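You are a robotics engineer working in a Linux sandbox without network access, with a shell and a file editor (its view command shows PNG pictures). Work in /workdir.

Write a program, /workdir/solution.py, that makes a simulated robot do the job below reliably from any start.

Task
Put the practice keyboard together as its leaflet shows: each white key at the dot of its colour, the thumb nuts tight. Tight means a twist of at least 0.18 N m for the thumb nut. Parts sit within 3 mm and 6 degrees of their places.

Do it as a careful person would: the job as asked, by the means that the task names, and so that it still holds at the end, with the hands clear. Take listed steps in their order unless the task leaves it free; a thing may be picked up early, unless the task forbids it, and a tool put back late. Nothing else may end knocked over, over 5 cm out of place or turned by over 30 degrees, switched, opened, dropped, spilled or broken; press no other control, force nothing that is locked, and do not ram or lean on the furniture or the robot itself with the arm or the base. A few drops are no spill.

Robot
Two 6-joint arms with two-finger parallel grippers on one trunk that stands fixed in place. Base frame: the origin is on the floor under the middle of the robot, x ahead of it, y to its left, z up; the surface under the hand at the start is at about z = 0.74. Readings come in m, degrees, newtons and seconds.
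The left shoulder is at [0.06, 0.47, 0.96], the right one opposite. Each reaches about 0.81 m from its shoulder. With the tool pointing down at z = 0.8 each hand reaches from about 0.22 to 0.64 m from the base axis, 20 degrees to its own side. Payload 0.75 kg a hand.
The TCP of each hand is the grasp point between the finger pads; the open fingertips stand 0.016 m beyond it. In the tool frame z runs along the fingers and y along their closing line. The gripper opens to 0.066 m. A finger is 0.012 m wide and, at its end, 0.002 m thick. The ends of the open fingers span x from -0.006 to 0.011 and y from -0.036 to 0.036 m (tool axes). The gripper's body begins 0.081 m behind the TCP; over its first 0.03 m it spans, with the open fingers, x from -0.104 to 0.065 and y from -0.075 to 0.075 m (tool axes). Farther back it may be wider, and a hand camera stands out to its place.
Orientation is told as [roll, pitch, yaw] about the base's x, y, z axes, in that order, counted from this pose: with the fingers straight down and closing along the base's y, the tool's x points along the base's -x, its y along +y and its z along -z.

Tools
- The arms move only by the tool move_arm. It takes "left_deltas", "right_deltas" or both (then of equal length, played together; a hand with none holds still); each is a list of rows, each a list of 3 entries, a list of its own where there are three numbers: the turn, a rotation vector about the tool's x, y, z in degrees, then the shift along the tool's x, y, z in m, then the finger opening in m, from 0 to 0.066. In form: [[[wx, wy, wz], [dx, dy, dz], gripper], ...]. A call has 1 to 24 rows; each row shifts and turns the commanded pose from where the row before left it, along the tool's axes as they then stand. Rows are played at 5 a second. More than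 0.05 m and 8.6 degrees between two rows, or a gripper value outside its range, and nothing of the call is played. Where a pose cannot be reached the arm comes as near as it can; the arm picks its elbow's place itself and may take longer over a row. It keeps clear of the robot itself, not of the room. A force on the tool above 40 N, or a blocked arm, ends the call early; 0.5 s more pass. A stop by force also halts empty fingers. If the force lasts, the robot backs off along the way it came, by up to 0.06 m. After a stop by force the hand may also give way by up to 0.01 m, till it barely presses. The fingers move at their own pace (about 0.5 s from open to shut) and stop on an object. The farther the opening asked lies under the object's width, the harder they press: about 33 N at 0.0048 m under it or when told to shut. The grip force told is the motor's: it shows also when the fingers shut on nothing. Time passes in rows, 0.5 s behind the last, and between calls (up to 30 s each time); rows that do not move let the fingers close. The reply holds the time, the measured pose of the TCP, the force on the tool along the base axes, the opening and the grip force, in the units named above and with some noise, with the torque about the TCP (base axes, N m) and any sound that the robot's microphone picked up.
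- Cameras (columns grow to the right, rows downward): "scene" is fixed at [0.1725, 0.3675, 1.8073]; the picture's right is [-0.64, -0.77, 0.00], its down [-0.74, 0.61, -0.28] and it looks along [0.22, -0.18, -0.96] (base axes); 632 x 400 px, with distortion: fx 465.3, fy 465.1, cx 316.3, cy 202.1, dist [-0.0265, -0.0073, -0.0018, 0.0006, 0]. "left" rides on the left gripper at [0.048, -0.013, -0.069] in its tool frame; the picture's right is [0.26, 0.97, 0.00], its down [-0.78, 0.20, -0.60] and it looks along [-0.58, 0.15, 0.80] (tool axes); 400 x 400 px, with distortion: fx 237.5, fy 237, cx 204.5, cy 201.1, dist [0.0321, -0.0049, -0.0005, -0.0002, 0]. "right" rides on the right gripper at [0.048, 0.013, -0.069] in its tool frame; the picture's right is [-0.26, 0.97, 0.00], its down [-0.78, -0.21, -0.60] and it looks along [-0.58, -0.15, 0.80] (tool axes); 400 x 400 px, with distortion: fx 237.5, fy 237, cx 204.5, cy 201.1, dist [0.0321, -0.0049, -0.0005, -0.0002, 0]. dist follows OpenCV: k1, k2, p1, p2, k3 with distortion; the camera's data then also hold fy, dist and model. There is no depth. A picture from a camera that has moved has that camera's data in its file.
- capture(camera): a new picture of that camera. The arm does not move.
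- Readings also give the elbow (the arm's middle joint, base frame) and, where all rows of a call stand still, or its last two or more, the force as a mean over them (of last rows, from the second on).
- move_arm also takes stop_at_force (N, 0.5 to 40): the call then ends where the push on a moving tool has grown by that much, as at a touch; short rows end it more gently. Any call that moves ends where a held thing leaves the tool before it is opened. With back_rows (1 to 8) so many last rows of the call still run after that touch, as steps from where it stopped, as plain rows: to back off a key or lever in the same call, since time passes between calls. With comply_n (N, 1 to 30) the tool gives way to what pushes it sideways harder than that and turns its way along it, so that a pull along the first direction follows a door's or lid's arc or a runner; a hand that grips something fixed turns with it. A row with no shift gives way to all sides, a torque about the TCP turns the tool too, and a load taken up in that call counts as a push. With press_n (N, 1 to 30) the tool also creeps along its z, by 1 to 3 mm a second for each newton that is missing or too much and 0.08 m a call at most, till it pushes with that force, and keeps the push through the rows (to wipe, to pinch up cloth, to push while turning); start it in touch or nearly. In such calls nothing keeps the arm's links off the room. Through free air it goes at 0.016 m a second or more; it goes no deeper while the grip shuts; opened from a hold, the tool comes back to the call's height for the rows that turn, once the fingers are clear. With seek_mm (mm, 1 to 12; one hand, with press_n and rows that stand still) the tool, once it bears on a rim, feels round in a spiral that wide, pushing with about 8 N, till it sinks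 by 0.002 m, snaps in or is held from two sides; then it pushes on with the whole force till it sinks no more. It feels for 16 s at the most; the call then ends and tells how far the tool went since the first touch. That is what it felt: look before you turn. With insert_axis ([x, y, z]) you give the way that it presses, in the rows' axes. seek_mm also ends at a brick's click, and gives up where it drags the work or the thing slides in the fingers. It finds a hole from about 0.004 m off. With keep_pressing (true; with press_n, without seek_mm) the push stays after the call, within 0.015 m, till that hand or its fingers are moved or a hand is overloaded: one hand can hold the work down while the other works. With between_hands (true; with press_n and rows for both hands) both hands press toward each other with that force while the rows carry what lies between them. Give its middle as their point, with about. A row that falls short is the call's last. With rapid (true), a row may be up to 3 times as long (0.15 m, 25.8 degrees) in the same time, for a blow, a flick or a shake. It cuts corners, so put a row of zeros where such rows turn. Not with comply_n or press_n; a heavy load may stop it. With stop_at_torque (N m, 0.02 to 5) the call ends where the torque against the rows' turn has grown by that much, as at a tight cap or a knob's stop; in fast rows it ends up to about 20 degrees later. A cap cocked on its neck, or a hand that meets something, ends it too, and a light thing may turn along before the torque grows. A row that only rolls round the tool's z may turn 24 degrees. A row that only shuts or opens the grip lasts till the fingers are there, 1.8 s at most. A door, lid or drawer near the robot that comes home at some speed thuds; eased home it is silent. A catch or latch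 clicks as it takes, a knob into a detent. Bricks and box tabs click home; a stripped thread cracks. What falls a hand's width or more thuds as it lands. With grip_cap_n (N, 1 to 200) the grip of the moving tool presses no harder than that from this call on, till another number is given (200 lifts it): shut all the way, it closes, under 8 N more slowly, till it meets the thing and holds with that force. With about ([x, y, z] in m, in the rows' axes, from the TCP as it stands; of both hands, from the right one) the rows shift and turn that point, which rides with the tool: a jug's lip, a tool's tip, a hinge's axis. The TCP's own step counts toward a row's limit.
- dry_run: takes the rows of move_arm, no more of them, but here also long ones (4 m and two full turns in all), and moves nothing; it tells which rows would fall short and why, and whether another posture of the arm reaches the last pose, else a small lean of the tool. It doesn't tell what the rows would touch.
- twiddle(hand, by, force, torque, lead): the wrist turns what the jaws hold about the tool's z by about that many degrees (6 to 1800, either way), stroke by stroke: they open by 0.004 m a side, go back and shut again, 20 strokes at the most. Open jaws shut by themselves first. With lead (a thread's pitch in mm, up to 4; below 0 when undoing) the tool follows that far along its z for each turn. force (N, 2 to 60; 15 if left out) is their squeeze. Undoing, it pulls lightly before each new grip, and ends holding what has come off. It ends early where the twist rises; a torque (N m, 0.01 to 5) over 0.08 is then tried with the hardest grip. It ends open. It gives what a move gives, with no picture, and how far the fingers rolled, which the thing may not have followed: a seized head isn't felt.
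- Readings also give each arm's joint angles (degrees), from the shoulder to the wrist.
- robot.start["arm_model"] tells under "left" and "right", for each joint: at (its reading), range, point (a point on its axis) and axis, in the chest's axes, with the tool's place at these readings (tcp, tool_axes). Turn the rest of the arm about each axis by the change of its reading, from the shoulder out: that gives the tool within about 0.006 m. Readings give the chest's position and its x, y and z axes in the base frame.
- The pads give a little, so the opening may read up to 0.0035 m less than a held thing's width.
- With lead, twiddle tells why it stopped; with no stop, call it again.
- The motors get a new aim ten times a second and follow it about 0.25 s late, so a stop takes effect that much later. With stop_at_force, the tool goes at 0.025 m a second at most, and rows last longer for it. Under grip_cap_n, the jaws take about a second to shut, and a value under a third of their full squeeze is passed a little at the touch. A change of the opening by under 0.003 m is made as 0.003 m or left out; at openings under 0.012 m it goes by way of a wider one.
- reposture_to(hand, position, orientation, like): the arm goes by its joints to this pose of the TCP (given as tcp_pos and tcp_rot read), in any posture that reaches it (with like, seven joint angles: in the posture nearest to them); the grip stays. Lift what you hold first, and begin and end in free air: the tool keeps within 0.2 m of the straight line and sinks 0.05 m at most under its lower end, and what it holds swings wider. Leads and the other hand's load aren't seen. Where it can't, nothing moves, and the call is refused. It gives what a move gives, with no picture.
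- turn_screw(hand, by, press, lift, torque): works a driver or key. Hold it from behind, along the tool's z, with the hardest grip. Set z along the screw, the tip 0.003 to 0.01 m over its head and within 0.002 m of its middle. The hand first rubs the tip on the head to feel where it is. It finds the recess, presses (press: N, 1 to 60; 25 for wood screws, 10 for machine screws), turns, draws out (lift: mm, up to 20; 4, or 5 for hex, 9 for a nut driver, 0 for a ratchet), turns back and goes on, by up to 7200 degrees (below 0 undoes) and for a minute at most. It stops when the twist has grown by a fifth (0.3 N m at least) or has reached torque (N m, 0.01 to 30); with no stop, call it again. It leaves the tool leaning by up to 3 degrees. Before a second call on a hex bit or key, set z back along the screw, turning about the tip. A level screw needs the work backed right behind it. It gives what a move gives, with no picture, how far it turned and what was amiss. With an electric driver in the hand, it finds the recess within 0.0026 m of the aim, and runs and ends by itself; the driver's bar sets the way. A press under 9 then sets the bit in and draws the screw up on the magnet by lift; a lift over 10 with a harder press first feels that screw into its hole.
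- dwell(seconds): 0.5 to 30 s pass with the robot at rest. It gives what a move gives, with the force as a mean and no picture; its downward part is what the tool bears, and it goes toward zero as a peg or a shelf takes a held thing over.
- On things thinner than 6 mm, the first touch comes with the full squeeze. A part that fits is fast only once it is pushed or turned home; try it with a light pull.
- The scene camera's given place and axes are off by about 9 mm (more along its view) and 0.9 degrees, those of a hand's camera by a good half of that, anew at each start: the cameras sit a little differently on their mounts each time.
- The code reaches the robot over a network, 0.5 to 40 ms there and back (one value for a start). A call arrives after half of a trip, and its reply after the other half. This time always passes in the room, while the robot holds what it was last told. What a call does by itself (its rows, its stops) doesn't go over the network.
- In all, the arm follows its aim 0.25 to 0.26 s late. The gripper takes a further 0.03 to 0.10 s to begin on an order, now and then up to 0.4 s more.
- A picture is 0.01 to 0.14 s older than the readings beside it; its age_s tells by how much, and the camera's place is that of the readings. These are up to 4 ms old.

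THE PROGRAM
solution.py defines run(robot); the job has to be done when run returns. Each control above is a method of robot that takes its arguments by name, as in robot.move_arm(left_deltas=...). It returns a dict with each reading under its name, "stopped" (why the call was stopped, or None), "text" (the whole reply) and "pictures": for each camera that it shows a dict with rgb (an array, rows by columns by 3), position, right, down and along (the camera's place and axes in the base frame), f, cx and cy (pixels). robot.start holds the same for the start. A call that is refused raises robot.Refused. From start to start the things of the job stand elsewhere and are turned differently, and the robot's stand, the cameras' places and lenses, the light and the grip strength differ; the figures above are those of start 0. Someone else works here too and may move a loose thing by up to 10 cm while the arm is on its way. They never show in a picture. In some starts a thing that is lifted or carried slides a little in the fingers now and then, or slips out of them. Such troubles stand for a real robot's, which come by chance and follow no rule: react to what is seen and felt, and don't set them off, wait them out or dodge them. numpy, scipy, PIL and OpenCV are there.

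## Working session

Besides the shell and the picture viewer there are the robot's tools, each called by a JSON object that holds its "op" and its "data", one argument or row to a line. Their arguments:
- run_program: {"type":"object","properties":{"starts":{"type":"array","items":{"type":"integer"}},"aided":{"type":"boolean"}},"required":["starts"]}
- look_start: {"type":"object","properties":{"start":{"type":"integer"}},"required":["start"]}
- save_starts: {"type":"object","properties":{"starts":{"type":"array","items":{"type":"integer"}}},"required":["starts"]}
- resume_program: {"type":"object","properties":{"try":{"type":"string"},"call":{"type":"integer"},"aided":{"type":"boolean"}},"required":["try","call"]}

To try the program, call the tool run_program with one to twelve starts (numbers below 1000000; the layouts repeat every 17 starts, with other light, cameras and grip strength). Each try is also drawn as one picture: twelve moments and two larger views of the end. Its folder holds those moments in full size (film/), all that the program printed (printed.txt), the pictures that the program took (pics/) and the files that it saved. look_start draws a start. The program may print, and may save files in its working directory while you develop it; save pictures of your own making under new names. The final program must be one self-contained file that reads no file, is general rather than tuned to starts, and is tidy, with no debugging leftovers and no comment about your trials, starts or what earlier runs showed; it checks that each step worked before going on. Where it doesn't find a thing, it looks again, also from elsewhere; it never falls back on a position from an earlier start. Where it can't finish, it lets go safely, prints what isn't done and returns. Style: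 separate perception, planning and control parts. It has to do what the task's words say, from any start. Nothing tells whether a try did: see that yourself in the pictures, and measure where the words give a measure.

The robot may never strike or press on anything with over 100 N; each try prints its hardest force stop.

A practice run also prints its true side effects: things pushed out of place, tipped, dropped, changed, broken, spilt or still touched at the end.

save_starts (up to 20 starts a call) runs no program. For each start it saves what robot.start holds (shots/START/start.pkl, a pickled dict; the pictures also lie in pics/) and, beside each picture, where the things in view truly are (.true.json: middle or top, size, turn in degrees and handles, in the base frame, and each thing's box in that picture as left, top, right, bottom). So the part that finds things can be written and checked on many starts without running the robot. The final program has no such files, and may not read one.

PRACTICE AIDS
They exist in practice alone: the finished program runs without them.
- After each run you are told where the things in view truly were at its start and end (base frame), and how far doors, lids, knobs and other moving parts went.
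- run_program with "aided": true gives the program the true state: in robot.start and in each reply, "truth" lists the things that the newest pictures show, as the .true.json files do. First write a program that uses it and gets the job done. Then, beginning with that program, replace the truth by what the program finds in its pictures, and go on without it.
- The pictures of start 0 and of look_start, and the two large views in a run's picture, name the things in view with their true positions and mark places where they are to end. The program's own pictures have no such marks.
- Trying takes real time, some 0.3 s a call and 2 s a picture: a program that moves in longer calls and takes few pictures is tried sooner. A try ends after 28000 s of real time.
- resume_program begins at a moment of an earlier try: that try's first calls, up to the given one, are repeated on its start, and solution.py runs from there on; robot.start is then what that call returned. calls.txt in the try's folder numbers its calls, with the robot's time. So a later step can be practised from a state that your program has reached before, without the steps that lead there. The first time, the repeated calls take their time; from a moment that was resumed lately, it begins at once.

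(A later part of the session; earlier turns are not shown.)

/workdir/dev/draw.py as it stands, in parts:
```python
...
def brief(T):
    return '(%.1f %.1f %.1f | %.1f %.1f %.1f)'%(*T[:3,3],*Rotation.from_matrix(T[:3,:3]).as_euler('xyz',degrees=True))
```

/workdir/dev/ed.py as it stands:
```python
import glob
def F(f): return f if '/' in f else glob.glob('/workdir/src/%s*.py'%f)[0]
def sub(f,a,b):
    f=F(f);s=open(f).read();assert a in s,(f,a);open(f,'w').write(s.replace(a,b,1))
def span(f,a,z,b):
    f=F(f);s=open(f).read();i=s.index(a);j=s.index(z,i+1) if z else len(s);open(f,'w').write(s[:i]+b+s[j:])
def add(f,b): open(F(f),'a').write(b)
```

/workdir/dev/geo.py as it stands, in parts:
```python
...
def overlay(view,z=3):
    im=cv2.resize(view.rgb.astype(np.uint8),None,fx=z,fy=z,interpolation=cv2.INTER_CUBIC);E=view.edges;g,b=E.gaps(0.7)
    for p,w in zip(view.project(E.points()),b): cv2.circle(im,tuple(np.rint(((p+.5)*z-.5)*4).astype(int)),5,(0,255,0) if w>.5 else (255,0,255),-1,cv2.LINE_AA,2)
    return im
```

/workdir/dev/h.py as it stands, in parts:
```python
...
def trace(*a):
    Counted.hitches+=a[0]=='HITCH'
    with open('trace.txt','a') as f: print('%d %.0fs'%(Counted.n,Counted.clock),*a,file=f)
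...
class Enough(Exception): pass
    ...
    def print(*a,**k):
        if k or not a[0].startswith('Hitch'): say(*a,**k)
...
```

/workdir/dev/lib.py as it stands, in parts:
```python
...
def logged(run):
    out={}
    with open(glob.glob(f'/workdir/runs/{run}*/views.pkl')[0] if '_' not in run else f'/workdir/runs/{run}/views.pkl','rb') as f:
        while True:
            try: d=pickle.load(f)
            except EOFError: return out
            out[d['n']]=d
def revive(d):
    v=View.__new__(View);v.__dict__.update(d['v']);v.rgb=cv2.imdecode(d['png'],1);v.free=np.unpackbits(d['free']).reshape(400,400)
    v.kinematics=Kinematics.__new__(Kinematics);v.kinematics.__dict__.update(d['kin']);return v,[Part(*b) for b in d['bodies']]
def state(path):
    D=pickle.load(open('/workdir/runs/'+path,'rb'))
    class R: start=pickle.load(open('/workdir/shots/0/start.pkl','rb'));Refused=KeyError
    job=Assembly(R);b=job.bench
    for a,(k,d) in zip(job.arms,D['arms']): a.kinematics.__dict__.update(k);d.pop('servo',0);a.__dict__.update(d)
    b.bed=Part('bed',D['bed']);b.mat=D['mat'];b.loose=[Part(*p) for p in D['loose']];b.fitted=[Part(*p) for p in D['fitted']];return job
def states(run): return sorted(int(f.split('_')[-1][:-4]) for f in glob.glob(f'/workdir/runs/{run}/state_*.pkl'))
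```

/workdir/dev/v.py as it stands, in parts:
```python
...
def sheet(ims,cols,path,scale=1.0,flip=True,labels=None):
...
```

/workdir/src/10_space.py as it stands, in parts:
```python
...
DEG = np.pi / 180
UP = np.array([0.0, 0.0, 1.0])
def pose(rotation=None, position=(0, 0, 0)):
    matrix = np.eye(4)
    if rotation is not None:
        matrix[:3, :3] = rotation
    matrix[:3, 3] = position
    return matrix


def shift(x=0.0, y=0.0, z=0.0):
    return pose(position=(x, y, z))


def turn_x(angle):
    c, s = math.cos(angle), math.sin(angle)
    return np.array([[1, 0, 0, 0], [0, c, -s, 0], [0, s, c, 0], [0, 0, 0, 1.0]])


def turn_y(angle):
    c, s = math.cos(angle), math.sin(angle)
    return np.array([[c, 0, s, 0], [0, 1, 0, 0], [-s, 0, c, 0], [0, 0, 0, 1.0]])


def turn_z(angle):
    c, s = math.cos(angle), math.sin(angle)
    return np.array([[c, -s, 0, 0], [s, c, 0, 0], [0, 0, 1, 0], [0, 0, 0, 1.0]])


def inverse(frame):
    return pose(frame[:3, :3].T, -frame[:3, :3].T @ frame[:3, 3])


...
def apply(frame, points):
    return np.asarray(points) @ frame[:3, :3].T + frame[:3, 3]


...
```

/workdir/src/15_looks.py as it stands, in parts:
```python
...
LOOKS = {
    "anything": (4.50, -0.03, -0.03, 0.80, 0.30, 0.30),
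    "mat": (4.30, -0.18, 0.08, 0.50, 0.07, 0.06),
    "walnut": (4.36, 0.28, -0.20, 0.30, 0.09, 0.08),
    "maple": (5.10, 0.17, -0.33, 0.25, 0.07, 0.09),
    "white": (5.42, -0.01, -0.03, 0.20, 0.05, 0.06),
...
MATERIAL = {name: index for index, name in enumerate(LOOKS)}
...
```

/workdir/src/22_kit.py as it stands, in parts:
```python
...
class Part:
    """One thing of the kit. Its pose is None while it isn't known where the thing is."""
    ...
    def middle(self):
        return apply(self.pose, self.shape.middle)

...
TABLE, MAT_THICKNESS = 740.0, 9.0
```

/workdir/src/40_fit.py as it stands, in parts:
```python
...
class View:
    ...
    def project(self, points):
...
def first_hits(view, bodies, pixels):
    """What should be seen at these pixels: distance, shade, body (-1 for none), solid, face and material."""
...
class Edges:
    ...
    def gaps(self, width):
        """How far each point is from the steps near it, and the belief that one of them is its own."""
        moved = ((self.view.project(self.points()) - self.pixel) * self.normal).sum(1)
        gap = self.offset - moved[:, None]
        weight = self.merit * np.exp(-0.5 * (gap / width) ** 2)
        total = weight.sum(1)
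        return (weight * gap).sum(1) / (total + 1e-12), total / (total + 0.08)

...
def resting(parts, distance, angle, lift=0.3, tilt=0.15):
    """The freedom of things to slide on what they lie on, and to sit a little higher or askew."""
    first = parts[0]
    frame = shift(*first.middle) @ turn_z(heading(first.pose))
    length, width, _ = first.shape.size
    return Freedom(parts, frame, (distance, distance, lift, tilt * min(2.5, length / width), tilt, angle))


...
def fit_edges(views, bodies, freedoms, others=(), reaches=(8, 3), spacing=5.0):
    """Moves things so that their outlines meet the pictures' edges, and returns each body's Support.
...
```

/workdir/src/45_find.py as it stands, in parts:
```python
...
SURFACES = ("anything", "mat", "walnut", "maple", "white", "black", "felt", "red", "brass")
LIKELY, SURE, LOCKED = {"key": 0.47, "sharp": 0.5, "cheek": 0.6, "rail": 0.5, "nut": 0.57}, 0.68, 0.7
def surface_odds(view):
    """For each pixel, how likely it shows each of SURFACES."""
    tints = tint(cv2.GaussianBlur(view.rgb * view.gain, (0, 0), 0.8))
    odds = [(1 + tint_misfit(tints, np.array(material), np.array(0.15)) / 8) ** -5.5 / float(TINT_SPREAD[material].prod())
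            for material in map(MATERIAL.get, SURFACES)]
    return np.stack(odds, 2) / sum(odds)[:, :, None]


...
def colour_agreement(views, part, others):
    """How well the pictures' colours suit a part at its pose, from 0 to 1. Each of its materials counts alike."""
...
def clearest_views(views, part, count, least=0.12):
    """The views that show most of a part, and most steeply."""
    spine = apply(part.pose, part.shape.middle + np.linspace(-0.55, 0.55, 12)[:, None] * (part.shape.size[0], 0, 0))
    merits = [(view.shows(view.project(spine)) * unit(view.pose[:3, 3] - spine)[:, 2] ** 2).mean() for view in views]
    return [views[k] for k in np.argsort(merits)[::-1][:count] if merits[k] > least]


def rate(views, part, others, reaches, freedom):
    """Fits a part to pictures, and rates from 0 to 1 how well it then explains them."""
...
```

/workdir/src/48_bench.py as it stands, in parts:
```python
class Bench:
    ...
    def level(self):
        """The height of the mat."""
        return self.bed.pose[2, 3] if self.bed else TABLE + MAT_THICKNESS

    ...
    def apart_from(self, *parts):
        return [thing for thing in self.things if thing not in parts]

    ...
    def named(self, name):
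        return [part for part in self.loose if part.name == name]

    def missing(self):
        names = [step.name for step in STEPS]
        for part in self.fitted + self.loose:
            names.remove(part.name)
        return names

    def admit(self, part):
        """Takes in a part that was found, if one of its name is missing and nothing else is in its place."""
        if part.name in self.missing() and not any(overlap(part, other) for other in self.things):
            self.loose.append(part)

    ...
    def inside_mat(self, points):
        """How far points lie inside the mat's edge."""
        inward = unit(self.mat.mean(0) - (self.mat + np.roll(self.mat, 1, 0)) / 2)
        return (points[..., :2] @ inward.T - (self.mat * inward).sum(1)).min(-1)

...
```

```bash
cd /workdir && awk '$1>=386 && $1<=522' runs/033_start109/trace.txt | grep -v "astray\|review\|load" | cut -c1-120 | grep -v "find \(key\|rail\|cheek\|nut\)" | awk '!/find sharp/ || $6>0.35' | head -60
```

```text
386 664s   ! move_arm stopped in row 7 (right hand): the held thing left the tool; the commanded pose is now the measure
386 664s HITCH fit the right arm did not get through
392 676s v142 check_bed True (448.3 20.4 749.0 | 0.0 -0.0 -9.1)
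399 692s find sharp 0.89 0.68 sharp (565.2 -127.5 762.0 | 1.2 -0.1 -0.6)
399 692s find sharp 0.86 0.68 sharp (530.2 -153.7 763.4 | 0.1 -0.0 -4.2)
399 692s v143 check_place ['nut']
406 712s v146 check_place ['nut']
422 742s find sharp 0.94 0.65 sharp (376.4 -147.4 754.7 | 89.9 -0.0 -39.2)
422 742s find sharp 0.84 0.66 sharp (376.4 -147.4 754.7 | 89.9 -0.0 -39.2)
422 742s v149 find_missing ['nut']
435 779s find sharp 0.93 0.64 sharp (376.3 -148.1 755.6 | 89.5 -0.3 -38.9)
435 779s find sharp 0.79 0.43 sharp (376.5 -146.7 755.9 | 89.9 0.1 -40.1)
435 779s v157 find_missing []
435 779s STATE fit sharp real 1289 cpu 127 rss 193
435 779s STEP sharp sharp right True False 3.2 (3.9 0.0 22.4 | 180.0 -35.0 -0.0)
438 795s v163 part sharp 0.69
441 800s gripped 11.4 [0.2 0.2 1.1] 21.4
445 806s   ! move_arm stopped in row 12 (right hand): the held thing left the tool; the commanded pose is now the measur
445 806s HITCH fit the right arm did not get through
451 818s v166 check_bed True (449.0 20.7 749.0 | 0.0 0.0 -9.2)
457 834s find sharp 0.94 0.64 sharp (378.8 -145.2 759.5 | 90.1 -0.5 -38.5)
457 834s find sharp 0.76 0.44 sharp (495.7 59.0 773.4 | -180.0 -0.0 -5.5)
457 834s find sharp 0.75 0.36 sharp (392.3 -130.7 772.6 | -21.8 0.9 -40.6)
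457 834s v167 check_place ['sharp']
463 856s find sharp 0.94 0.6 sharp (376.1 -147.3 755.7 | 89.7 0.0 -39.3)
463 856s find sharp 0.81 0.6 sharp (376.1 -147.2 755.7 | 89.7 0.0 -39.3)
463 856s find sharp 0.93 0.65 sharp (377.0 -147.2 757.0 | 89.5 -0.1 -39.2)
463 856s find sharp 0.81 0.43 sharp (557.6 -117.5 784.3 | -0.7 -0.0 -1.2)
463 856s find sharp 0.73 0.37 sharp (485.1 61.9 803.6 | 89.9 0.1 -20.1)
463 856s v170 check_place ['sharp']
479 892s find sharp 0.94 0.52 sharp (377.0 -147.5 754.7 | 90.0 -0.0 -38.8)
479 892s find sharp 0.95 0.49 sharp (375.5 -144.8 758.4 | 90.1 0.6 -39.3)
479 892s find sharp 0.78 0.6 sharp (562.8 -122.8 770.7 | -0.1 0.3 -1.7)
479 892s v173 find_missing ['sharp']
492 926s find sharp 0.92 0.61 sharp (375.8 -148.0 755.3 | 89.6 -0.2 -38.9)
492 926s find sharp 0.78 0.59 sharp (376.0 -148.1 755.4 | 89.8 -0.2 -38.9)
492 926s find sharp 0.88 0.62 sharp (376.1 -148.1 755.8 | 88.7 -0.5 -38.7)
492 926s v181 find_missing ['sharp']
509 961s find sharp 0.81 0.4 sharp (487.6 38.0 765.1 | 90.0 0.0 34.8)
509 961s find sharp 0.8 0.37 sharp (500.6 46.1 773.4 | -0.0 0.1 28.3)
509 961s find sharp 0.83 0.43 sharp (484.0 62.5 792.7 | -0.0 0.1 14.1)
509 961s v187 find_missing ['sharp']
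522 1000s find sharp 0.93 0.59 sharp (376.4 -148.0 755.3 | 90.2 -0.1 -38.7)
522 1000s find sharp 0.79 0.59 sharp (376.8 -148.4 755.2 | 90.2 -0.1 -38.6)
522 1000s find sharp 0.87 0.65 sharp (376.5 -148.3 755.2 | 90.0 -0.3 -38.9)
522 1000s v195 find_missing ['sharp']
522 1000s STATE fit sharp real 1598 cpu 227 rss 193
522 1000s STEP sharp sharp right True False 4.2 (24.9 0.0 22.4 | 180.0 -35.0 -0.0)
```

```bash
cd /workdir
cat src/15_looks.py | tail -28; sed -n '8,91p' src/20_shapes.py; sed -n '5,104p' src/22_kit.py; grep -n "^def first_hits" -A26 src/40_fit.py | cut -d- -f2-
```

```text
# Each material's log brightness, red over green and blue over green when it faces up, then the spread of the three.
LOOKS = {
    "anything": (4.50, -0.03, -0.03, 0.80, 0.30, 0.30),
    "mat": (4.30, -0.18, 0.08, 0.50, 0.07, 0.06),
    "walnut": (4.36, 0.28, -0.20, 0.30, 0.09, 0.08),
    "maple": (5.10, 0.17, -0.33, 0.25, 0.07, 0.09),
    "white": (5.42, -0.01, -0.03, 0.20, 0.05, 0.06),
    "black": (3.90, -0.03, 0.00, 0.35, 0.05, 0.05),
    "steel": (4.90, 0.02, -0.03, 0.50, 0.08, 0.07),
    "hole": (3.30, 0.24, -0.30, 0.55, 0.22, 0.25),
    "bore": (3.30, 0.35, -0.55, 0.50, 0.40, 0.30),
    "felt": (4.55, -0.41, -0.43, 0.30, 0.13, 0.13),
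    "crimson": (4.15, 0.85, 0.04, 0.30, 0.18, 0.08),
    "red": (4.55, 0.72, -0.04, 0.35, 0.20, 0.08),
    "brass": (4.65, 0.16, -0.78, 0.40, 0.09, 0.20),
    "lead": (4.76, -0.03, 0.03, 0.30, 0.07, 0.09),
    "do": (4.65, 0.85, -0.03, 0.30, 0.20, 0.09),
    "re": (4.85, 0.50, -0.62, 0.30, 0.11, 0.18),
    "mi": (4.98, 0.16, -0.90, 0.30, 0.08, 0.25),
    "fa": (4.58, -0.48, -0.42, 0.30, 0.15, 0.13),
    "sol": (4.66, -0.70, 0.01, 0.30, 0.20, 0.08),
    "la": (4.56, -0.36, 0.48, 0.30, 0.12, 0.15),
    "si": (4.62, 0.33, 0.50, 0.30, 0.12, 0.15),
}
MATERIAL = {name: index for index, name in enumerate(LOOKS)}
BOX, ROD, BALL = range(3)

SHINY = (MATERIAL["steel"], MATERIAL["brass"])


def pin(material, x, y, radius, z):
    """An upright rod with a round top."""
    ball = (BALL,) + rod(material, x, y, radius, (z[1] - 2 * radius, z[1]))[1:]
    return [rod(material, x, y, radius, (z[0], z[1] - radius)), ball]


def around(middle, width):
    return middle - width / 2, middle + width / 2


class Shape:
    """A union of boxes, upright rods and balls, with points along its outlines."""

    def __init__(self, solids):
        self.kind, self.material, self.low, self.high = (np.array(column) for column in zip(*solids))
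        self.bounds = np.array([self.low.min(0), self.high.max(0)], float)
        self.middle, self.size = self.bounds.mean(0), self.bounds[1] - self.bounds[0]
        self.corners = np.array(list(itertools.product(*self.bounds.T)))
        rows = np.array([(index, *row) for index in range(len(solids)) for row in self._outline(index)])
        self.edge_solid, self.edge_rank = rows[:, 0].astype(int), rows[:, 1].astype(int)
        self.edge_line = np.cumsum(np.diff(self.edge_rank, prepend=0) != 1)
        self.edge_point, self.edge_step, self.edge_radius = rows[:, 2:5], rows[:, 5:8], rows[:, 8]

    def _outline(self, index, spacing=1.2):
        """Yields (rank on its edge, point, step to the next, radius of a rounded limb)."""
        low, high, kind = self.low[index], self.high[index], self.kind[index]
        size, middle = high - low, (low + high) / 2

        def line(start, axis, radius=0.0):
            count = int(size[axis] / spacing)
            step = np.eye(3)[axis] * size[axis] / max(count, 1)
            for k in range(count if count > 1 else 0):
                yield (k - count // 2, *(start + (k + 0.5) * step), *step, radius)

        if kind == BOX:
            for axis, a, b in itertools.product(range(3), (0, 1), (0, 1)):
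                yield from line(low + np.roll((0, a, b), axis) * size, axis)
        elif kind == ROD:
            radius = size[0] / 2
            count = 8 * int(np.ceil(2 * np.pi * radius / spacing / 8))
            for z, k in itertools.product((low[2], high[2]), range(count)):
                c, s = radius * math.cos(2 * np.pi * k / count), radius * math.sin(2 * np.pi * k / count)
                yield k, middle[0] + c, middle[1] + s, z, -2 * np.pi * s / count, 2 * np.pi * c / count, 0, 0
            for side in (-1, 1):
                yield from line(np.r_[middle[:2], low[2]], 2, side * radius)
        else:
            for step, side in itertools.product(((4, 0, 0), (0, 4, 0), (3, 3, 0), (3, -3, 0)), (-1, 1)):
                yield (0, *middle, *step, side * size[0] / 2)

    def cast(self, origin, rays):
        """For rays from one origin: distance to the first hit (inf for none), its solid and its face."""
        distance = np.full(len(rays), np.inf)
        solid, face = np.zeros(len(rays), int), np.zeros(len(rays), int)
        rays = np.where(np.abs(rays) < 1e-7, 1e-7, rays)
        ends = (self.bounds - origin)[:, None] / rays
        near = np.flatnonzero(ends.min(0).max(1) <= ends.max(0).min(1))
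        if not len(near):
            return distance, solid, face
        d = rays[near].T[:, :, None]
        a, b = (self.low - origin).T[:, None] / d, (self.high - origin).T[:, None] / d
        enter, leave = np.minimum(a, b), np.maximum(a, b)
        curved = np.flatnonzero(self.kind != BOX)
        if len(curved):
            axes = np.ones((len(curved), 3))
            axes[:, 2] = self.kind[curved] == BALL
            centre = ((self.low[curved] + self.high[curved]) / 2 - origin) * axes
            radius = (self.high[curved, 0] - self.low[curved, 0]) / 2
            square, mixed = rays[near] ** 2 @ axes.T, rays[near] @ centre.T
            spare = mixed ** 2 - square * ((centre ** 2).sum(1) - radius ** 2)
            root = np.where(spare > 0, np.sqrt(np.abs(spare)), -1.0)
            enter[:2, :, curved], leave[:2, :, curved] = (mixed - root) / square, (mixed + root) / square
        first = enter.max(0)
        first[(first > leave.min(0)) | (first < 0)] = np.inf
        best, rows = first.argmin(1), np.arange(len(near))
        distance[near], solid[near], face[near] = first[rows, best], best, enter[:, rows, best].argmax(0)
        return distance, solid, face

    def gaps(self, points):
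        """The distance of each point from the solids' boxes; below zero inside."""
        beyond = np.maximum(self.low - points[:, None], points[:, None] - self.high)
        return (np.linalg.norm(np.maximum(beyond, 0), axis=2) + np.minimum(beyond.max(2), 0)).min(1)

PIN_Y = [(5.5 - k) * 13.71 for k in range(12)]
NOTE_Y = dict(zip(NOTES, (PIN_Y[k] for k in (0, 2, 4, 5, 7, 9, 11))))
SHARP_Y = [PIN_Y[k] for k in (1, 3, 6, 8, 10)]
DOT_Y = {note: (3 - k) * 23.5 for k, note in enumerate(NOTES)}
BED_TOP, KEY_SEAT, KEY_HEIGHT, CHEEK_HEIGHT, RAIL_HEIGHT, NUT_HEIGHT = 16.5, 25.8, 18.0, 36.0, 16.0, 14.0
BALANCE_X, BALANCE_TOP, GUIDE_X, GUIDE_TOP = 19.4, 53.6, 82.5, 47.5
STUD_X, STUD_Y, STUD_TOP, SHANK_TOP, DOWEL_X, DOWEL_TOP = 50.6, 98.0, 84.6, 64.0, -50.2, 30.5
THREAD_LENGTH, THREAD_PITCH = 6.0, 1.0
PRINT = 0.03


def bed_shape():
    width = around(0, 165.4)
    solids = [box("walnut", around(0, 243.4), around(0, 222.6), (0, BED_TOP)),
              box("felt", (-74, -46), width, (BED_TOP, 19.5)),
              box("maple", around(BALANCE_X, 6.5), width, (BED_TOP, KEY_SEAT - 0.3)),
              box("crimson", around(BALANCE_X, 6.5), width, (KEY_SEAT - 0.3, KEY_SEAT)),
              box("maple", (94.6, 110.9), width, (BED_TOP, 26.2)),
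              box("felt", (94.6, 110.9), width, (26.2, 26.5))]
    solids += [rod(note, -109.2, y, 9, (BED_TOP - 2, BED_TOP + PRINT)) for note, y in DOT_Y.items()]
    for y in PIN_Y:
        solids += pin("steel", BALANCE_X, y, 1.5, (KEY_SEAT, BALANCE_TOP))
        solids += pin("steel", GUIDE_X, y, 1.5, (BED_TOP, GUIDE_TOP))
    for y in (-STUD_Y, STUD_Y):
        solids += [rod("steel", STUD_X, y, 2.6, (BED_TOP, SHANK_TOP)), rod("steel", STUD_X, y, 2.9, (SHANK_TOP, STUD_TOP))]
        solids += pin("steel", DOWEL_X, y, 2.6, (BED_TOP, DOWEL_TOP))
    return Shape(solids)


def key_fittings(hole_x):
    through = (-PRINT, KEY_HEIGHT + PRINT)
    return [box("hole", around(hole_x, 6.4), around(0, 4.55), through),
            box("hole", around(hole_x + 63, 8.3), around(0, 4.45), through),
            rod("lead", hole_x + 77.1, 0, 4, (KEY_HEIGHT - 2, through[1])),
            rod("lead", hole_x + 89.1, 0, 4, (KEY_HEIGHT - 2, through[1]))]


def white_key_shape(note):
    head, tail, body = DOT_Y[note] - NOTE_Y[note], around(0, 13), (0, KEY_HEIGHT)
    return Shape([box("white", (0, 44.3), around(head, 21.5), body),
                  box("white", (44.3, 105.2), tail, (KEY_HEIGHT - 0.4, KEY_HEIGHT)),
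                  box("maple", (44.3, 105.2), tail, (0, KEY_HEIGHT - 0.4)),
                  box("maple", (105.2, 210), tail, body),
                  rod(note, 16.9, head, 8.8, (KEY_HEIGHT - 2, KEY_HEIGHT + PRINT))] + key_fittings(114.25))


def sharp_shape():
    tail, body = around(0, 12.5), (0, KEY_HEIGHT)
    return Shape([box("black", (0, 58.5), tail, body), box("black", (3, 58.5), around(0, 10), (KEY_HEIGHT, 28.6)),
                  box("maple", (58.5, 163.6), tail, body)] + key_fittings(67.7))


def bar_shape(material, length, width, height, holes):
    return Shape([box(material, (0, length), around(0, width), (0, height))]
                 + [rod("hole", x, 0, radius, (-PRINT, height + PRINT)) for x, radius in holes])


def nut_shape():
    return Shape([rod("brass", 0, 0, 13, (4.1, NUT_HEIGHT - 0.7)), rod("brass", 0, 0, 12.3, (3.4, NUT_HEIGHT)),
                  rod("brass", 0, 0, 8, (0, 3.4)), rod("bore", 0, 0, 3.35, (-PRINT, NUT_HEIGHT + PRINT))])


SHAPES = {"bed": bed_shape(), **{note: white_key_shape(note) for note in NOTES}, "sharp": sharp_shape(),
          "cheek": bar_shape("walnut", 210, 24.8, CHEEK_HEIGHT, ((45, 3.7), (145.8, 3.7))),
          "rail": bar_shape("red", 222, 23.8, RAIL_HEIGHT, ((13, 3.85), (209, 3.85))), "nut": nut_shape()}


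class Part:
    """One thing of the kit. Its pose is None while it isn't known where the thing is."""

    def __init__(self, name, place=None):
        self.name, self.shape, self.pose = name, SHAPES[name], place
        self.kind = "key" if name in NOTES else name

    @property
    def middle(self):
        return apply(self.pose, self.shape.middle)

    @property
    def lowest(self):
        return apply(self.pose, self.shape.corners)[:, 2].min()


# A step of the leaflet: the part, its seat in the bed's frame, and the pins (x, y, top) that it goes on to.
Step = collections.namedtuple("Step", "name seat pins")


def key_step(name, y, hole_x):
    return Step(name, shift(BALANCE_X - hole_x, y, KEY_SEAT), ((BALANCE_X, y, BALANCE_TOP), (GUIDE_X, y, GUIDE_TOP)))


STUDS = ((STUD_X, STUD_Y, STUD_TOP), (STUD_X, -STUD_Y, STUD_TOP))
RAIL_SEAT = BED_TOP + CHEEK_HEIGHT
STEPS = ([key_step(note, y, 114.25) for note, y in NOTE_Y.items()]
         + [key_step("sharp", y, 67.7) for y in SHARP_Y]
         + [Step("cheek", shift(DOWEL_X - 45, stud[1], BED_TOP), (stud, (DOWEL_X, stud[1], DOWEL_TOP))) for stud in STUDS]
         + [Step("rail", shift(STUD_X, -111, RAIL_SEAT) @ turn_z(np.pi / 2), STUDS)]
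         + [Step("nut", shift(*stud[:2], RAIL_SEAT + RAIL_HEIGHT), (stud,)) for stud in STUDS])
TABLE, MAT_THICKNESS = 740.0, 9.0

100:def first_hits(view, bodies, pixels):
    """What should be seen at these pixels: distance, shade, body (-1 for none), solid, face and material."""
    rays = view.rays(pixels)
    distance, shade = np.full(len(rays), np.inf), np.zeros(len(rays))
    found = np.tile([-1, -1, -1, MATERIAL["anything"]], (len(rays), 1))
    for index, body in enumerate(bodies):
        reach, solid, face = body.shape.cast(apply(inverse(body.pose), view.pose[:3, 3]), rays @ body.pose[:3, :3])
        nearer = reach < distance
        if nearer.any():
            solid, face = solid[nearer], face[nearer]
            distance[nearer], shade[nearer] = reach[nearer], 1 - np.abs(body.pose[2, face])
            found[nearer] = np.c_[np.full(len(solid), index), solid, face, body.shape.material[solid]]
    return (distance, shade, *found.T)


class Edges:
    """The outline points of some bodies that a view should show, and the colour steps found near each."""

    def __init__(self, view, bodies, others, reach, spacing=5.0):
        self.view, self.bodies = view, bodies
        columns = zip(*(self._outline(index, spacing) for index in range(len(bodies))))
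        self.body, self.solid, self.line, self.local, self.pixel, self.normal = map(np.concatenate, columns)
        self.offset = self.merit = np.zeros((0, 1))
        if len(self.body):
            self._keep_visible(bodies + others)
        if len(self.body):
            self._find_steps(reach)
```

```bash
cd /workdir && cat > src/46_stray.py <<'EOF'

# ======================================================================
# Perception: parts that have fallen on or against other things
# ======================================================================

# The height of each kind of part's centre line, and the stretches (materials, span in x) that this line runs through.
SPINES = {"key": (9, [(("white",), (0, 44)), (("white", "maple"), (44, 105)), (("maple",), (105, 210))]),
          "sharp": (9, [(("black",), (0, 58)), (("maple",), (58, 164))]),
          "cheek": (18, [(("walnut",), (0, 210))]), "rail": (8, [(("red",), (0, 222))]), "nut": (8, [(("brass",), (-12, 12))])}


def novelty(view, bench):
    """For every other pixel: how much better each of SURFACES explains it than what should be there, and that thing's distance."""
    odds = surface_odds(view)[::2, ::2]
    size, odds = odds.shape[:2], odds.reshape(-1, len(SURFACES))
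    pixels = 2.0 * np.indices(size)[::-1].reshape(2, -1).T
    distance, _, body, *_, material = first_hits(view, bench.things, pixels)
    rays, eye = view.rays(pixels), view.pose[:3, 3]
    to_mat = (bench.level - eye[2]) / np.minimum(rays[:, 2], -1e-3)
    material[(body < 0) & (bench.inside_mat(eye + rays * to_mat[:, None]) > 4)] = MATERIAL["mat"]
    surface = np.array([SURFACES.index(name) if name in SURFACES else 0 for name in LOOKS])[material]
    dark = np.array([look[0] < 4.6 for look in LOOKS.values()])[material]
    explained = np.where(surface, odds[np.arange(len(odds)), surface] + 0.6 * dark * odds[:, SURFACES.index("black")], 0.7)
    gain = np.log((odds + 0.15) / (explained[:, None] + 0.15)) * view.free[::2, ::2].reshape(-1, 1)
    return np.float32(np.c_[gain, np.minimum(distance, to_mat + 15)].reshape(*size, -1))


class Novelties:
    """The space over the mat in cells: for each of SURFACES, how much the views speak for an unknown thing of it there."""

    CELL, PACE = 4.0, 8.0

    def __init__(self, views, bench):
        self.corner = np.r_[bench.mat.min(0) - 60, bench.level - 4]
        counts = np.int32(np.r_[np.ptp(bench.mat, axis=0) + 120, 100] / self.CELL)
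        total = np.zeros((*counts, len(SURFACES)), np.float32)
        floor = np.indices((*counts[:2], 1))[..., 0].transpose(1, 2, 0) * self.CELL + self.corner
        for view in views:
            gains = novelty(view, bench)
            for layer in range(counts[2]):
                points = floor + UP * layer * self.CELL
                seen = cv2.remap(gains, np.float32(view.project(points) / 2), None, cv2.INTER_NEAREST)
                in_front = np.linalg.norm(points - view.pose[:3, 3], axis=2) < seen[..., -1] + 3
                total[:, :, layer] += seen[..., :-1] * in_front[..., None]
        self.gains = {name: np.pad(total[1:-1, 1:-1, 1:-1, index], 1, constant_values=-2) for index, name in enumerate(SURFACES)}

    def seeds(self, material, count):
        """The cells at which a material stands out most."""
        strength = ndimage.uniform_filter(self.gains[material], 2)
        cells = np.argwhere((strength == ndimage.maximum_filter(strength, 3)) & (strength > 0.5))
        return cells[np.argsort(-strength[tuple(cells.T)])[:count]] - 0.5

    def match(self, kind, count):
        """The poses, but for their roll, at which the centre line of a kind of part explains most."""
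        height, stretches = SPINES[kind]
        marks = np.arange(stretches[0][1][0] + self.PACE / 2, stretches[-1][1][1], self.PACE)
        along = np.arange(1 - len(marks), len(marks)) * self.PACE
        turns = np.array([turn_z(angle * DEG) @ turn_y(pitch * DEG) for angle in range(0, 360, 4) for pitch in range(-32, 33, 4)])
        turns = np.eye(4)[None] if kind == "nut" else turns
        layers = [np.max([self.gains[name] for name in names], 0) for names, _ in stretches]
        windows = [np.float32((along[:, None] + marks > x[0]) & (along[:, None] + marks <= x[1])) for _, x in stretches]
        found = []
        for seed in np.vstack([self.seeds(name, 50) for name in {names[0] for names, _ in stretches}]):
            cells = np.rint(seed + turns[:, None, :3, 0] * along[:, None] / self.CELL).astype(int)
            cells = np.ravel_multi_index(tuple(cells.transpose(2, 0, 1)), layers[0].shape, mode="clip")
            scores = sum(layer.ravel()[cells] @ window for layer, window in zip(layers, windows))
            turn, mark = np.unravel_index(scores.argmax(), scores.shape)
            found.append((scores.max() / len(marks), shift(*self.corner + seed * self.CELL) @ turns[turn] @ shift(-marks[mark], 0, -height)))
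        best = []
        for score, frame in sorted(found, key=lambda entry: -entry[0]):
            ends = [(marks[0], 0, height), (marks[-1], 0, height)]
            if score > 0.3 and all(np.abs(apply(frame, ends) - apply(other, ends)).max() > 14 for other in best):
                trace("stray?", kind, round(score, 2), brief(frame @ shift(np.mean(marks), 0, height))) if len(best) < count else None
                best.append(frame)
        return best[:count]


def identify_stray(views, names, frame, others):
    """Which of these like things has its centre line as in a frame, and how it is rolled about it. (rating, part)"""
    line, rated = shift(z=SPINES[Part(names[0]).kind][0]), [(0.0, None)]
    views = clearest_views(views, Part(names[0], frame), 3)
    bearings = range(0, 360, 45) if names[0] == "nut" else [0]
    for name, bearing, roll in itertools.product(names if views else (), bearings, (0, 90, -90, 180, 30, -30, 60, -60, 135, -135)):
        if not bearing or 0 < roll < 180:
            part = Part(name, frame @ line @ turn_z(bearing * DEG) @ turn_x(roll * DEG) @ inverse(line))
            rated.append((rate(views, part, others, (9, 5, 3), resting([part], 5, 3, lift=5, tilt=4)), part))
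    return max(rated, key=lambda entry: entry[0])


def find_strays(views, bench):
    """Adds to the bench those of its missing parts that the views show anywhere over the mat."""
    space = Novelties(views, bench) if bench.missing() else None
    for kind in SPINES:
        names = list(dict.fromkeys(name for name in bench.missing() if Part(name).kind == kind))
        rated = [identify_stray(views, names, frame, bench.things) for frame in (space.match(kind, 3) if names else ())]
        for rating, part in sorted(rated, key=lambda entry: -entry[0]):
            trace("stray", round(rating, 2), part and part.name, part and brief(part.pose @ shift(*part.shape.middle)))
            if rating > LIKELY[kind] - 0.05:
                bench.admit(part)

EOF
cat src/00_head.py; cat dev/h.py | sed -n 1,80p
```

```text
"""Puts the practice keyboard together: white keys, sharps, cheek blocks, key stop rail and thumb nuts."""

import collections
import functools
import itertools
import math

import cv2
import numpy as np
from scipy.linalg import block_diag
from scipy.spatial import KDTree
from scipy.spatial.transform import Rotation


# ---------------- development harness
import pickle,time,traceback
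np.set_printoptions(precision=2,suppress=True,linewidth=220)
exec(open('/workdir/dev/draw.py').read())
class Counted:
    n=0;hitches=0;clock=0;views=0
    def __init__(s,r): s.r=r;s.start=r.start;s.Refused=r.Refused
    def __getattr__(s,k):
        def f(**a):
            if time.time()-T0>60*globals().get('LIMIT',20) or os.path.exists('/tmp/stop'): trace('TIME LIMIT');raise Enough
            Counted.n+=1;d=getattr(s.r,k)(**a);Counted.clock=d.get('clock',Counted.clock)
            odd=[l for l in d['text'].split('\n') if any(w in l.lower() for w in('sound','heard','thud','click','stop','reach','left the','slip','crack')) and 'so far' not in l]
            if k!='capture' and (odd or d.get('stopped')): trace('  !',k,d.get('stopped'),' / '.join(odd)[:400])
            return d
        return f
def trace(*a):
    Counted.hitches+=a[0]=='HITCH'
    with open('trace.txt','a') as f: print('%d %.0fs'%(Counted.n,Counted.clock),*a,file=f)
def trace_views(views,bodies,tag):
    for v in views: trace_view(v,bodies,tag,v is views[0])
def trace_view(view,bodies,tag,say=True):
    Counted.views+=1;say and trace('v%d'%Counted.views,tag)
    with open('views.pkl','ab') as f: pickle.dump(dict(n=Counted.views,tag=tag,png=cv2.imencode('.png',view.rgb)[1],free=np.packbits(view.free),v={k:getattr(view,k) for k in('gain','joints','focal','centre','distortion','pose')},kin=dict(view.kinematics.__dict__),bodies=[(b.name,b.pose) for b in bodies]),f)
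def save_state(arms,bench,tag):
    trace('STATE',tag,'real %.0f cpu %.0f rss %.0f'%(time.time()-T0,time.process_time(),resource.getrusage(0).ru_maxrss/1e3))
    pickle.dump(dict(arms=[(a.kinematics.__dict__,{k:getattr(a,k) for k in('gain','command','opening','last_opening','joints','width')}|dict(servo={k:v for k,v in a.servo.__dict__.items() if k!='kinematics'})) for a in arms],bed=bench.bed.pose,mat=bench.mat,loose=[(p.name,p.pose) for p in bench.loose],fitted=[(p.name,p.pose) for p in bench.fitted],tight=len(bench.tight)),open('state_%d.pkl'%Counted.n,'wb'))
def load_state(robot,path):
    D=pickle.load(open('/workdir/runs/'+path,'rb'));Counted.n=int(path.split('_')[-1][:-4]);robot.start=pickle.load(open('/workdir/shots/0/start.pkl','rb'))
    job=Assembly(robot);b=job.bench
    for a,(k,d) in zip(job.arms,D['arms']): a.kinematics.__dict__.update(k);s=d.pop('servo',{});a.__dict__.update(d);a.servo.restart(a.kinematics.forward(a.command));a.servo.__dict__.update(s)
    b.bed=Part('bed',D['bed']);b.mat=D['mat'];b.loose=[Part(*p) for p in D['loose']];b.fitted=[Part(*p) for p in D['fitted']];b.tight=b.fitted[15:15+D.get('tight',0)]
    return job
import resource
T0=time.time();_run=run
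class Enough(Exception): pass
def _saving(f):
    def g(s,step):
        save_state(s.arms,s.bench,f.__name__+' '+step.name)
        done=len(s.bench.fitted)+len(s.bench.tight)
        if done>getattr(Counted,'done',-1): Counted.done=done;Counted.hitches=0
        if done>=globals().get('UPTO',99) or Counted.hitches>=globals().get('HITCHES',4): print('dev stop at',step.name);raise Enough
        return f(s,step)
    g.__name__=f.__name__;return g
Assembly.fit=_saving(Assembly.fit);Assembly.tighten=_saving(Assembly.tighten)
def run(robot):
    global print
    robot=Counted(robot);say=__builtins__['print'] if isinstance(__builtins__,dict) else __builtins__.print
    def print(*a,**k):
        if k or not a[0].startswith('Hitch'): say(*a,**k)
    try:
        if 'STATE' in globals(): job=load_state(robot,STATE);job.work();job.attempt(job.inspect);job.finish()
        else: _run(robot)
    except Enough: pass
    except Exception: trace('CRASH',traceback.format_exc());print(traceback.format_exc()[-500:])
    trace('END','real %.0f cpu %.0f'%(time.time()-T0,time.process_time()))
_follow=Arm.follow
def _logged_follow(s,path,touching=False,**o):
    q0=s.joints.copy();ok=_follow(s,path,touching,**o)
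    with open('moves.txt','a') as f: print(Counted.n,s.side[0],len(path),'T'*touching,ok,'SURPRISE'*int(s.servo.surprised and not touching),'q',(s.joints/DEG).round(),'dq',((path[-1]-(path[-2] if len(path)>1 else q0))/DEG).round(2),'err',((s.joints-path[-1])/DEG).round(2),'miss',(s.kinematics.forward(path[-1])-s.kinematics.forward(s.joints))[:3,3].round(1),s.reply[s.side+'_ft_force'],s.reply[s.side+'_wrist_torque'],round(s.width,1),file=f)
    with open('moves.pkl','ab') as f: pickle.dump((Counted.n,s.side,ok,touching,s.held and s.held.name,q0,path[-2] if len(path)>1 else q0,path[-1],s.command,s.joints,len(path)),f)
    return ok
Arm.follow=_logged_follow
```

```bash
cd /workdir; sed -i 's/^from scipy.linalg import block_diag/from scipy import ndimage\nfrom scipy.linalg import block_diag/' src/00_head.py; cat > dev/st.py <<'EOF'
# st.py RUN first_view count [drop name near x y]: offline stray search
import os;os.environ['VERB']='1'
from lib import *
run,n0,c=sys.argv[1],int(sys.argv[2]),int(sys.argv[3]);L=logged(run)
job=state(f'{run}/state_{states(run)[-1]}.pkl');B=job.bench
k=max(n for n in L if n<n0 and L[n]['tag'].startswith('check_bed'));b=revive(L[k])[1];B.bed,B.fitted=b[0],b[1:]
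V=[revive(L[n])[0] for n in range(n0,n0+c)];B.loose=revive(L[n0])[1]
if len(sys.argv)>4: B.loose.remove(min(B.named(sys.argv[4]),key=lambda p:np.linalg.norm(p.middle[:2]-[float(a) for a in sys.argv[5:7]])))
print(B.missing());t=time.time();n=len(B.loose);find_strays(V,B);print(time.time()-t)
sheet([overlay(v,B.loose[n:] or [B.bed],1.2,6) for v in V[:4]],4,'/workdir/pics/a.png')
EOF
cd dev; python3 st.py 033_start109 170 3; python3 st.py 033_start109 167 3 sharp 376 -147;python3 st.py 033_start109 173 8;  python3 st.py 033_start109 170 3 >/dev/null
```

```text
['sharp']
stray? sharp 2.98 (480.3 12.4 796.9 | -0.0 12.0 -12.0)
stray? sharp 2.55 (476.6 9.4 788.9 | 0.0 24.0 -16.0)
stray? sharp 2.44 (481.1 14.0 795.0 | 0.0 0.0 -20.0)
stray 0.48 sharp (480.8 17.2 807.0 | -111.1 3.1 -19.9)
stray 0.33 sharp (479.6 20.4 804.0 | -91.3 11.9 -12.4)
stray 0.22 sharp (473.3 13.2 784.4 | -140.7 24.2 -17.0)
5.700695753097534
['sharp', 'sharp']
stray? sharp 2.95 (477.1 16.0 803.4 | 0.0 4.0 -16.0)
stray? sharp 2.7 (475.0 17.2 811.6 | 0.0 -8.0 -16.0)
stray? sharp 2.34 (472.3 15.4 789.3 | -0.0 16.0 -20.0)
stray 0.3 sharp (481.5 22.0 802.6 | -94.4 9.3 -14.9)
stray 0.27 sharp (479.5 19.1 795.2 | -97.1 15.1 -19.3)
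stray 0.21 sharp (479.6 11.9 817.9 | 65.0 -2.9 -16.4)
7.12377667427063
['sharp']
stray? sharp 3.57 (480.5 11.3 815.9 | 0.0 4.0 -20.0)
stray? sharp 3.52 (488.2 11.7 789.8 | -0.0 8.0 -16.0)
stray? sharp 3.34 (480.4 12.3 797.7 | 0.0 16.0 -16.0)
stray 0.46 sharp (480.9 15.5 805.3 | -129.3 2.2 -20.2)
stray 0.35 sharp (480.4 19.8 797.1 | -101.7 16.5 -15.9)
stray 0.29 sharp (484.0 18.4 793.4 | -95.4 7.4 -15.6)
6.823339223861694
```

View /workdir/pics/a.png

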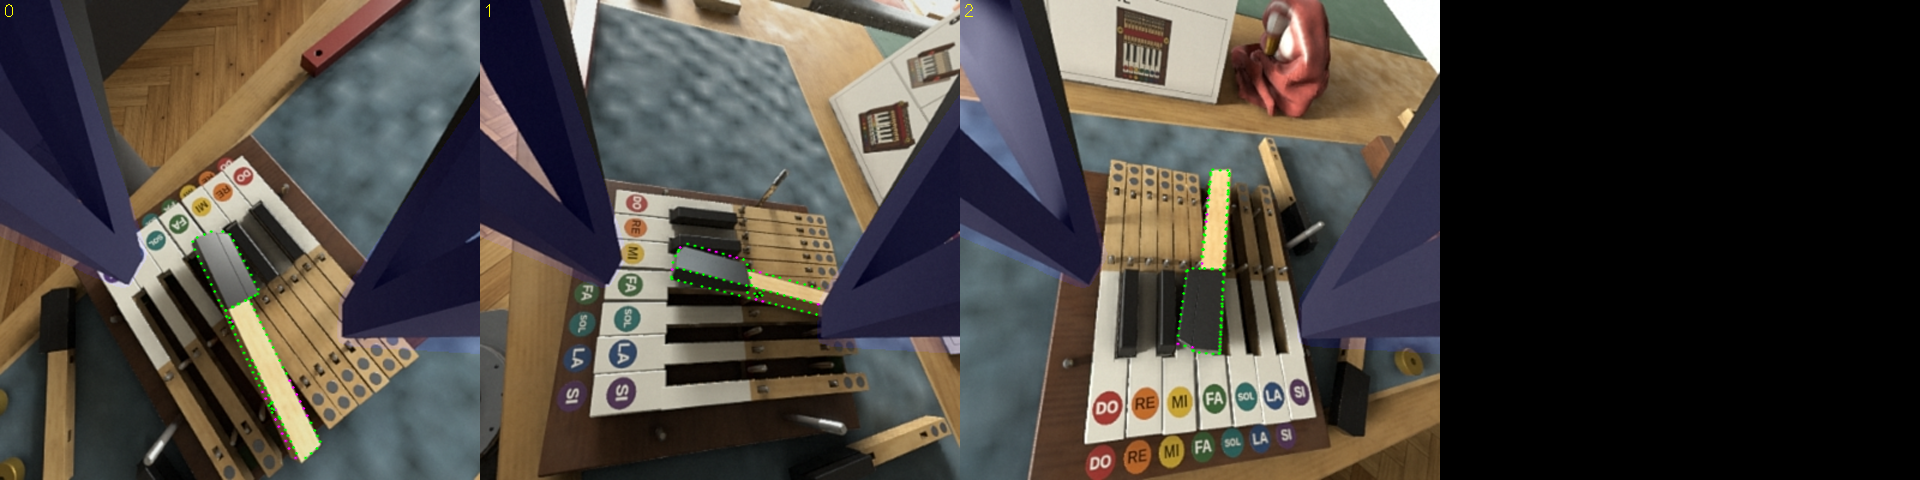

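```bash
cd /workdir && cat > /tmp/e.py <<'EOF'
import sys; sys.path.insert(0,'/workdir/dev')
from ed import *
sub('46','''    gain = np.log((odds + 0.15) / (explained[:, None] + 0.15)) * view''','''    gain = np.log((odds + 0.15) / (0.6 * explained[:, None] + 0.4)) * view''')
sub('46','''        total = np.zeros((*counts, len(SURFACES)), np.float32)
''','''        total, in_sight = np.zeros((*counts, len(SURFACES)), np.float32), np.zeros(counts, bool)
''')
sub('46','''                total[:, :, layer] += seen[..., :-1] * in_front[..., None]
''','''                total[:, :, layer] += seen[..., :-1] * in_front[..., None]
                in_sight[:, :, layer] |= in_front
        total[~in_sight] = -1.5
''')
span('46','def identify_stray',None,'''def rolled(part, rolls):
    """Copies of a part, rolled about its centre line by so many degrees; a nut is rolled every way."""
    line = shift(z=SPINES[part.kind][0])
    return [Part(part.name, part.pose @ line @ turn_z(bearing * DEG) @ turn_x(roll * DEG) @ inverse(line))
            for roll in rolls for bearing in (range(0, 180, 30) if part.kind == "nut" and roll % 180 else [0])]


def identify_stray(views, name, frames, others):
    """How a part lies whose centre line is about as in one of these frames. (rating, part)"""
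    rated, starts = [], [copy for frame in frames for copy in rolled(Part(name, frame), (0, 90, -90, 180))]
    for reaches, rolls in (((14, 8, 4), (0, 30, -30, 60, -60, 90, -90, 135, -135, 180)), ((8, 5, 3), (0, 12, -12)), ((5, 3), ())):
        for part in starts:
            clear = clearest_views(views, part, 3)
            rated.append((rate(clear, part, others, reaches, resting([part], 6, 4, lift=6, tilt=4)) if clear else 0.0, part))
        rated.sort(key=lambda entry: -entry[0])
        starts = [copy for _, part in rated[:2] for copy in rolled(part, rolls)]
    return rated[0] if rated else (0.0, None)


def find_strays(views, bench):
    """Adds to the bench those of its missing parts that the views show anywhere over the mat."""
    space = None
    for name in bench.missing():
        space, kind = space or Novelties(views, bench), Part(name).kind
        rating, part = identify_stray(views, name, space.match(kind, 6), bench.things)
        trace("stray", round(rating, 2), name, part and brief(part.pose @ shift(*part.shape.middle)))
        if rating > LIKELY[kind] - 0.07:
            bench.admit(part)
            space = None

''')
EOF
python3 /tmp/e.py; cd dev;  python3 st.py 033_start109 170 3; python3 st.py 033_start109 167 3 sharp 376 -147;python3 st.py 033_start109 173 8; cat >> st.py <<'EOF'
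for p in B.loose[n:]:
    for v in clearest_views(V,p,3): print(fit_edges([v],[p],[],B.apart_from(p),(3,),6)[p],round(colour_agreement([v],p,B.apart_from(p)),2))
EOF
python3 st.py 033_start109 170 3 | tail -3; grep -n "def tint_misfit" -A10 ../src/40_fit.py
```

```text
['sharp']
stray? sharp 1.12 (480.3 9.3 811.0 | 0.0 0.0 -16.0)
stray? sharp 1.08 (480.6 13.5 798.9 | -0.0 16.0 -12.0)
stray? sharp 0.94 (477.5 12.9 824.2 | 0.0 -12.0 -12.0)
stray? sharp 0.85 (490.9 66.1 794.8 | 0.0 4.0 -4.0)
stray? sharp 0.82 (488.6 11.2 795.0 | 0.0 0.0 -20.0)
stray? sharp 0.76 (492.5 51.3 795.9 | 0.0 4.0 -20.0)
stray 0.64 sharp (492.6 66.4 786.2 | 104.5 0.8 -1.8)
7.761547565460205
['sharp', 'sharp']
stray? sharp 1.02 (475.0 17.2 811.6 | 0.0 -8.0 -16.0)
stray? sharp 1.01 (476.6 16.2 807.0 | 0.0 0.0 -16.0)
stray? sharp 0.81 (391.6 -118.0 781.4 | 0.0 -24.0 4.0)
stray? sharp 0.76 (384.5 -127.8 773.0 | 0.0 -20.0 -8.0)
stray? sharp 0.71 (382.0 -136.1 765.1 | 0.0 12.0 -60.0)
stray? sharp 0.69 (390.4 -131.8 775.5 | 0.0 16.0 -60.0)
stray 0.49 sharp (378.2 -142.7 759.4 | 90.6 7.5 -49.7)
stray? sharp 1.02 (475.0 17.2 811.6 | 0.0 -8.0 -16.0)
stray? sharp 1.01 (476.6 16.2 807.0 | 0.0 0.0 -16.0)
stray? sharp 0.63 (479.2 12.7 821.7 | 0.0 -16.0 -12.0)
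stray? sharp 0.49 (468.3 15.4 793.3 | -0.0 16.0 -20.0)
stray? sharp 0.48 (479.3 31.2 803.0 | 0.0 0.0 4.0)
stray? sharp 0.48 (494.5 67.7 795.0 | 0.0 0.0 -8.0)
stray 0.73 sharp (490.0 65.2 781.9 | 130.2 0.5 -9.5)
13.607566118240356
['sharp']
stray? sharp 1.71 (480.5 11.3 815.9 | 0.0 4.0 -20.0)
stray? sharp 1.56 (480.1 12.5 803.0 | 0.0 0.0 -20.0)
stray? sharp 1.39 (487.4 11.4 787.6 | -0.0 8.0 -16.0)
stray? sharp 1.14 (472.9 17.9 816.7 | 0.0 16.0 -24.0)
stray? sharp 1.12 (493.6 58.5 795.0 | 0.0 0.0 -12.0)
stray? sharp 0.88 (495.1 66.6 795.0 | 0.0 0.0 -4.0)
stray 0.76 sharp (488.5 49.2 789.0 | -4.5 -2.3 -9.5)
9.384207487106323
stray? sharp 0.76 (492.5 51.3 795.9 | 0.0 4.0 -20.0)
stray 0.64 sharp (492.6 66.4 786.2 | 104.5 0.8 -1.8)
7.8358213901519775
23:def tint_misfit(tints, material, shade):
24-    """How far tints are from a material's, in squared spreads. Glare and over-exposure wash a colour out."""
25-    mean, spread = (np.float32(value) for value in expected_tint(material, shade))
26-    excess = tints[..., :1] - mean[..., :1]
27-    chroma = tints[..., 1:] - mean[..., 1:] * np.exp(-np.maximum(excess, 0))
28-    return (excess[..., 0] / spread[..., 0]) ** 2 + ((chroma / spread[..., 1:]) ** 2).sum(-1)
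29-
30-
31-class View:
32-    """One picture, the place of its camera and the pixels that the fingers leave free."""
33-
```

```bash
cd /workdir && cat > /tmp/e.py <<'EOF'
import sys; sys.path.insert(0,'/workdir/dev')
from ed import *
sub('46','(0.6 * explained[:, None] + 0.4)','(0.75 * explained[:, None] + 0.4)')
sub('46','''            rated.append((rate(clear, part, others, reaches, resting([part], 6, 4, lift=6, tilt=4)) if clear else 0.0, part))
''','''            rating = rate(clear, part, others, reaches, resting([part], 6, 4, lift=6, tilt=4)) if clear else 0.0
            rated.append((rating * (1 - buried(part, others)) ** 3, part))
''')
sub('46','''def identify_stray''','''def buried(part, others):
    """The share of a part's outline that lies deep inside other things, or under the bed's level."""
    points = apply(part.pose, (part.shape.edge_point[::9] - (0, 0, 9)) * (1, 0.5, 0.5) + (0, 0, 9))
    inside = [other.shape.gaps(apply(inverse(other.pose), points)) < 0 for other in others]
    return np.any(inside + [points[:, 2] < TABLE - 4], 0).mean()


def identify_stray''')
sub('46',"lies deep inside other things, or under the bed's level","lies deep inside other things or the table")
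EOF
python3 /tmp/e.py; cd dev;  python3 st.py 033_start109 170 3; python3 st.py 033_start109 173 8 | grep -v "stray?"; python3 st.py 033_start109 181 6 | grep -v "stray?"; python3 st.py 033_start109 167 3 sharp 376 -147| grep -v "stray?"
```

```text
['sharp']
stray? sharp 0.98 (480.6 13.5 798.9 | -0.0 16.0 -12.0)
stray? sharp 0.95 (480.3 9.3 811.0 | 0.0 0.0 -16.0)
stray? sharp 0.79 (477.5 12.9 824.2 | 0.0 -12.0 -12.0)
stray? sharp 0.68 (488.6 11.2 795.0 | 0.0 0.0 -20.0)
stray? sharp 0.66 (490.9 66.1 794.8 | 0.0 4.0 -4.0)
stray? sharp 0.53 (483.7 26.4 818.6 | -0.0 8.0 -28.0)
stray 0.49 sharp (480.8 17.0 806.7 | -113.4 3.0 -20.0)
8.722988843917847
Support(share=np.float64(0.6064868175782564), count=111, crosswise=np.float64(0.8065245550522099)) 0.54
Support(share=np.float64(0.6673027269453443), count=89, crosswise=np.float64(0.7234494471425078)) 0.94
Support(share=np.float64(0.6997428993933121), count=73, crosswise=np.float64(0.7282318438423592)) 0.68
['sharp']
stray 0.55 sharp (481.1 16.3 805.6 | -116.1 2.4 -20.2)
9.802051305770874
Support(share=np.float64(0.6033672622899301), count=79, crosswise=np.float64(0.7667391343239609)) 0.58
Support(share=np.float64(0.7012512282644512), count=91, crosswise=np.float64(0.6721074902499853)) 0.73
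Support(share=np.float64(0.6239422779839562), count=66, crosswise=np.float64(0.7417600563092188)) 0.96
['sharp']
stray 0.0 sharp None
2.961858034133911
['sharp', 'sharp']
stray 0.49 sharp (378.2 -142.7 759.4 | 90.6 7.5 -49.7)
stray 0.35 sharp (482.1 22.1 804.4 | -115.2 5.5 -15.6)
14.986857175827026
Support(share=np.float64(0.7932839528590275), count=99, crosswise=np.float64(0.5583315068929346)) 0.71
```

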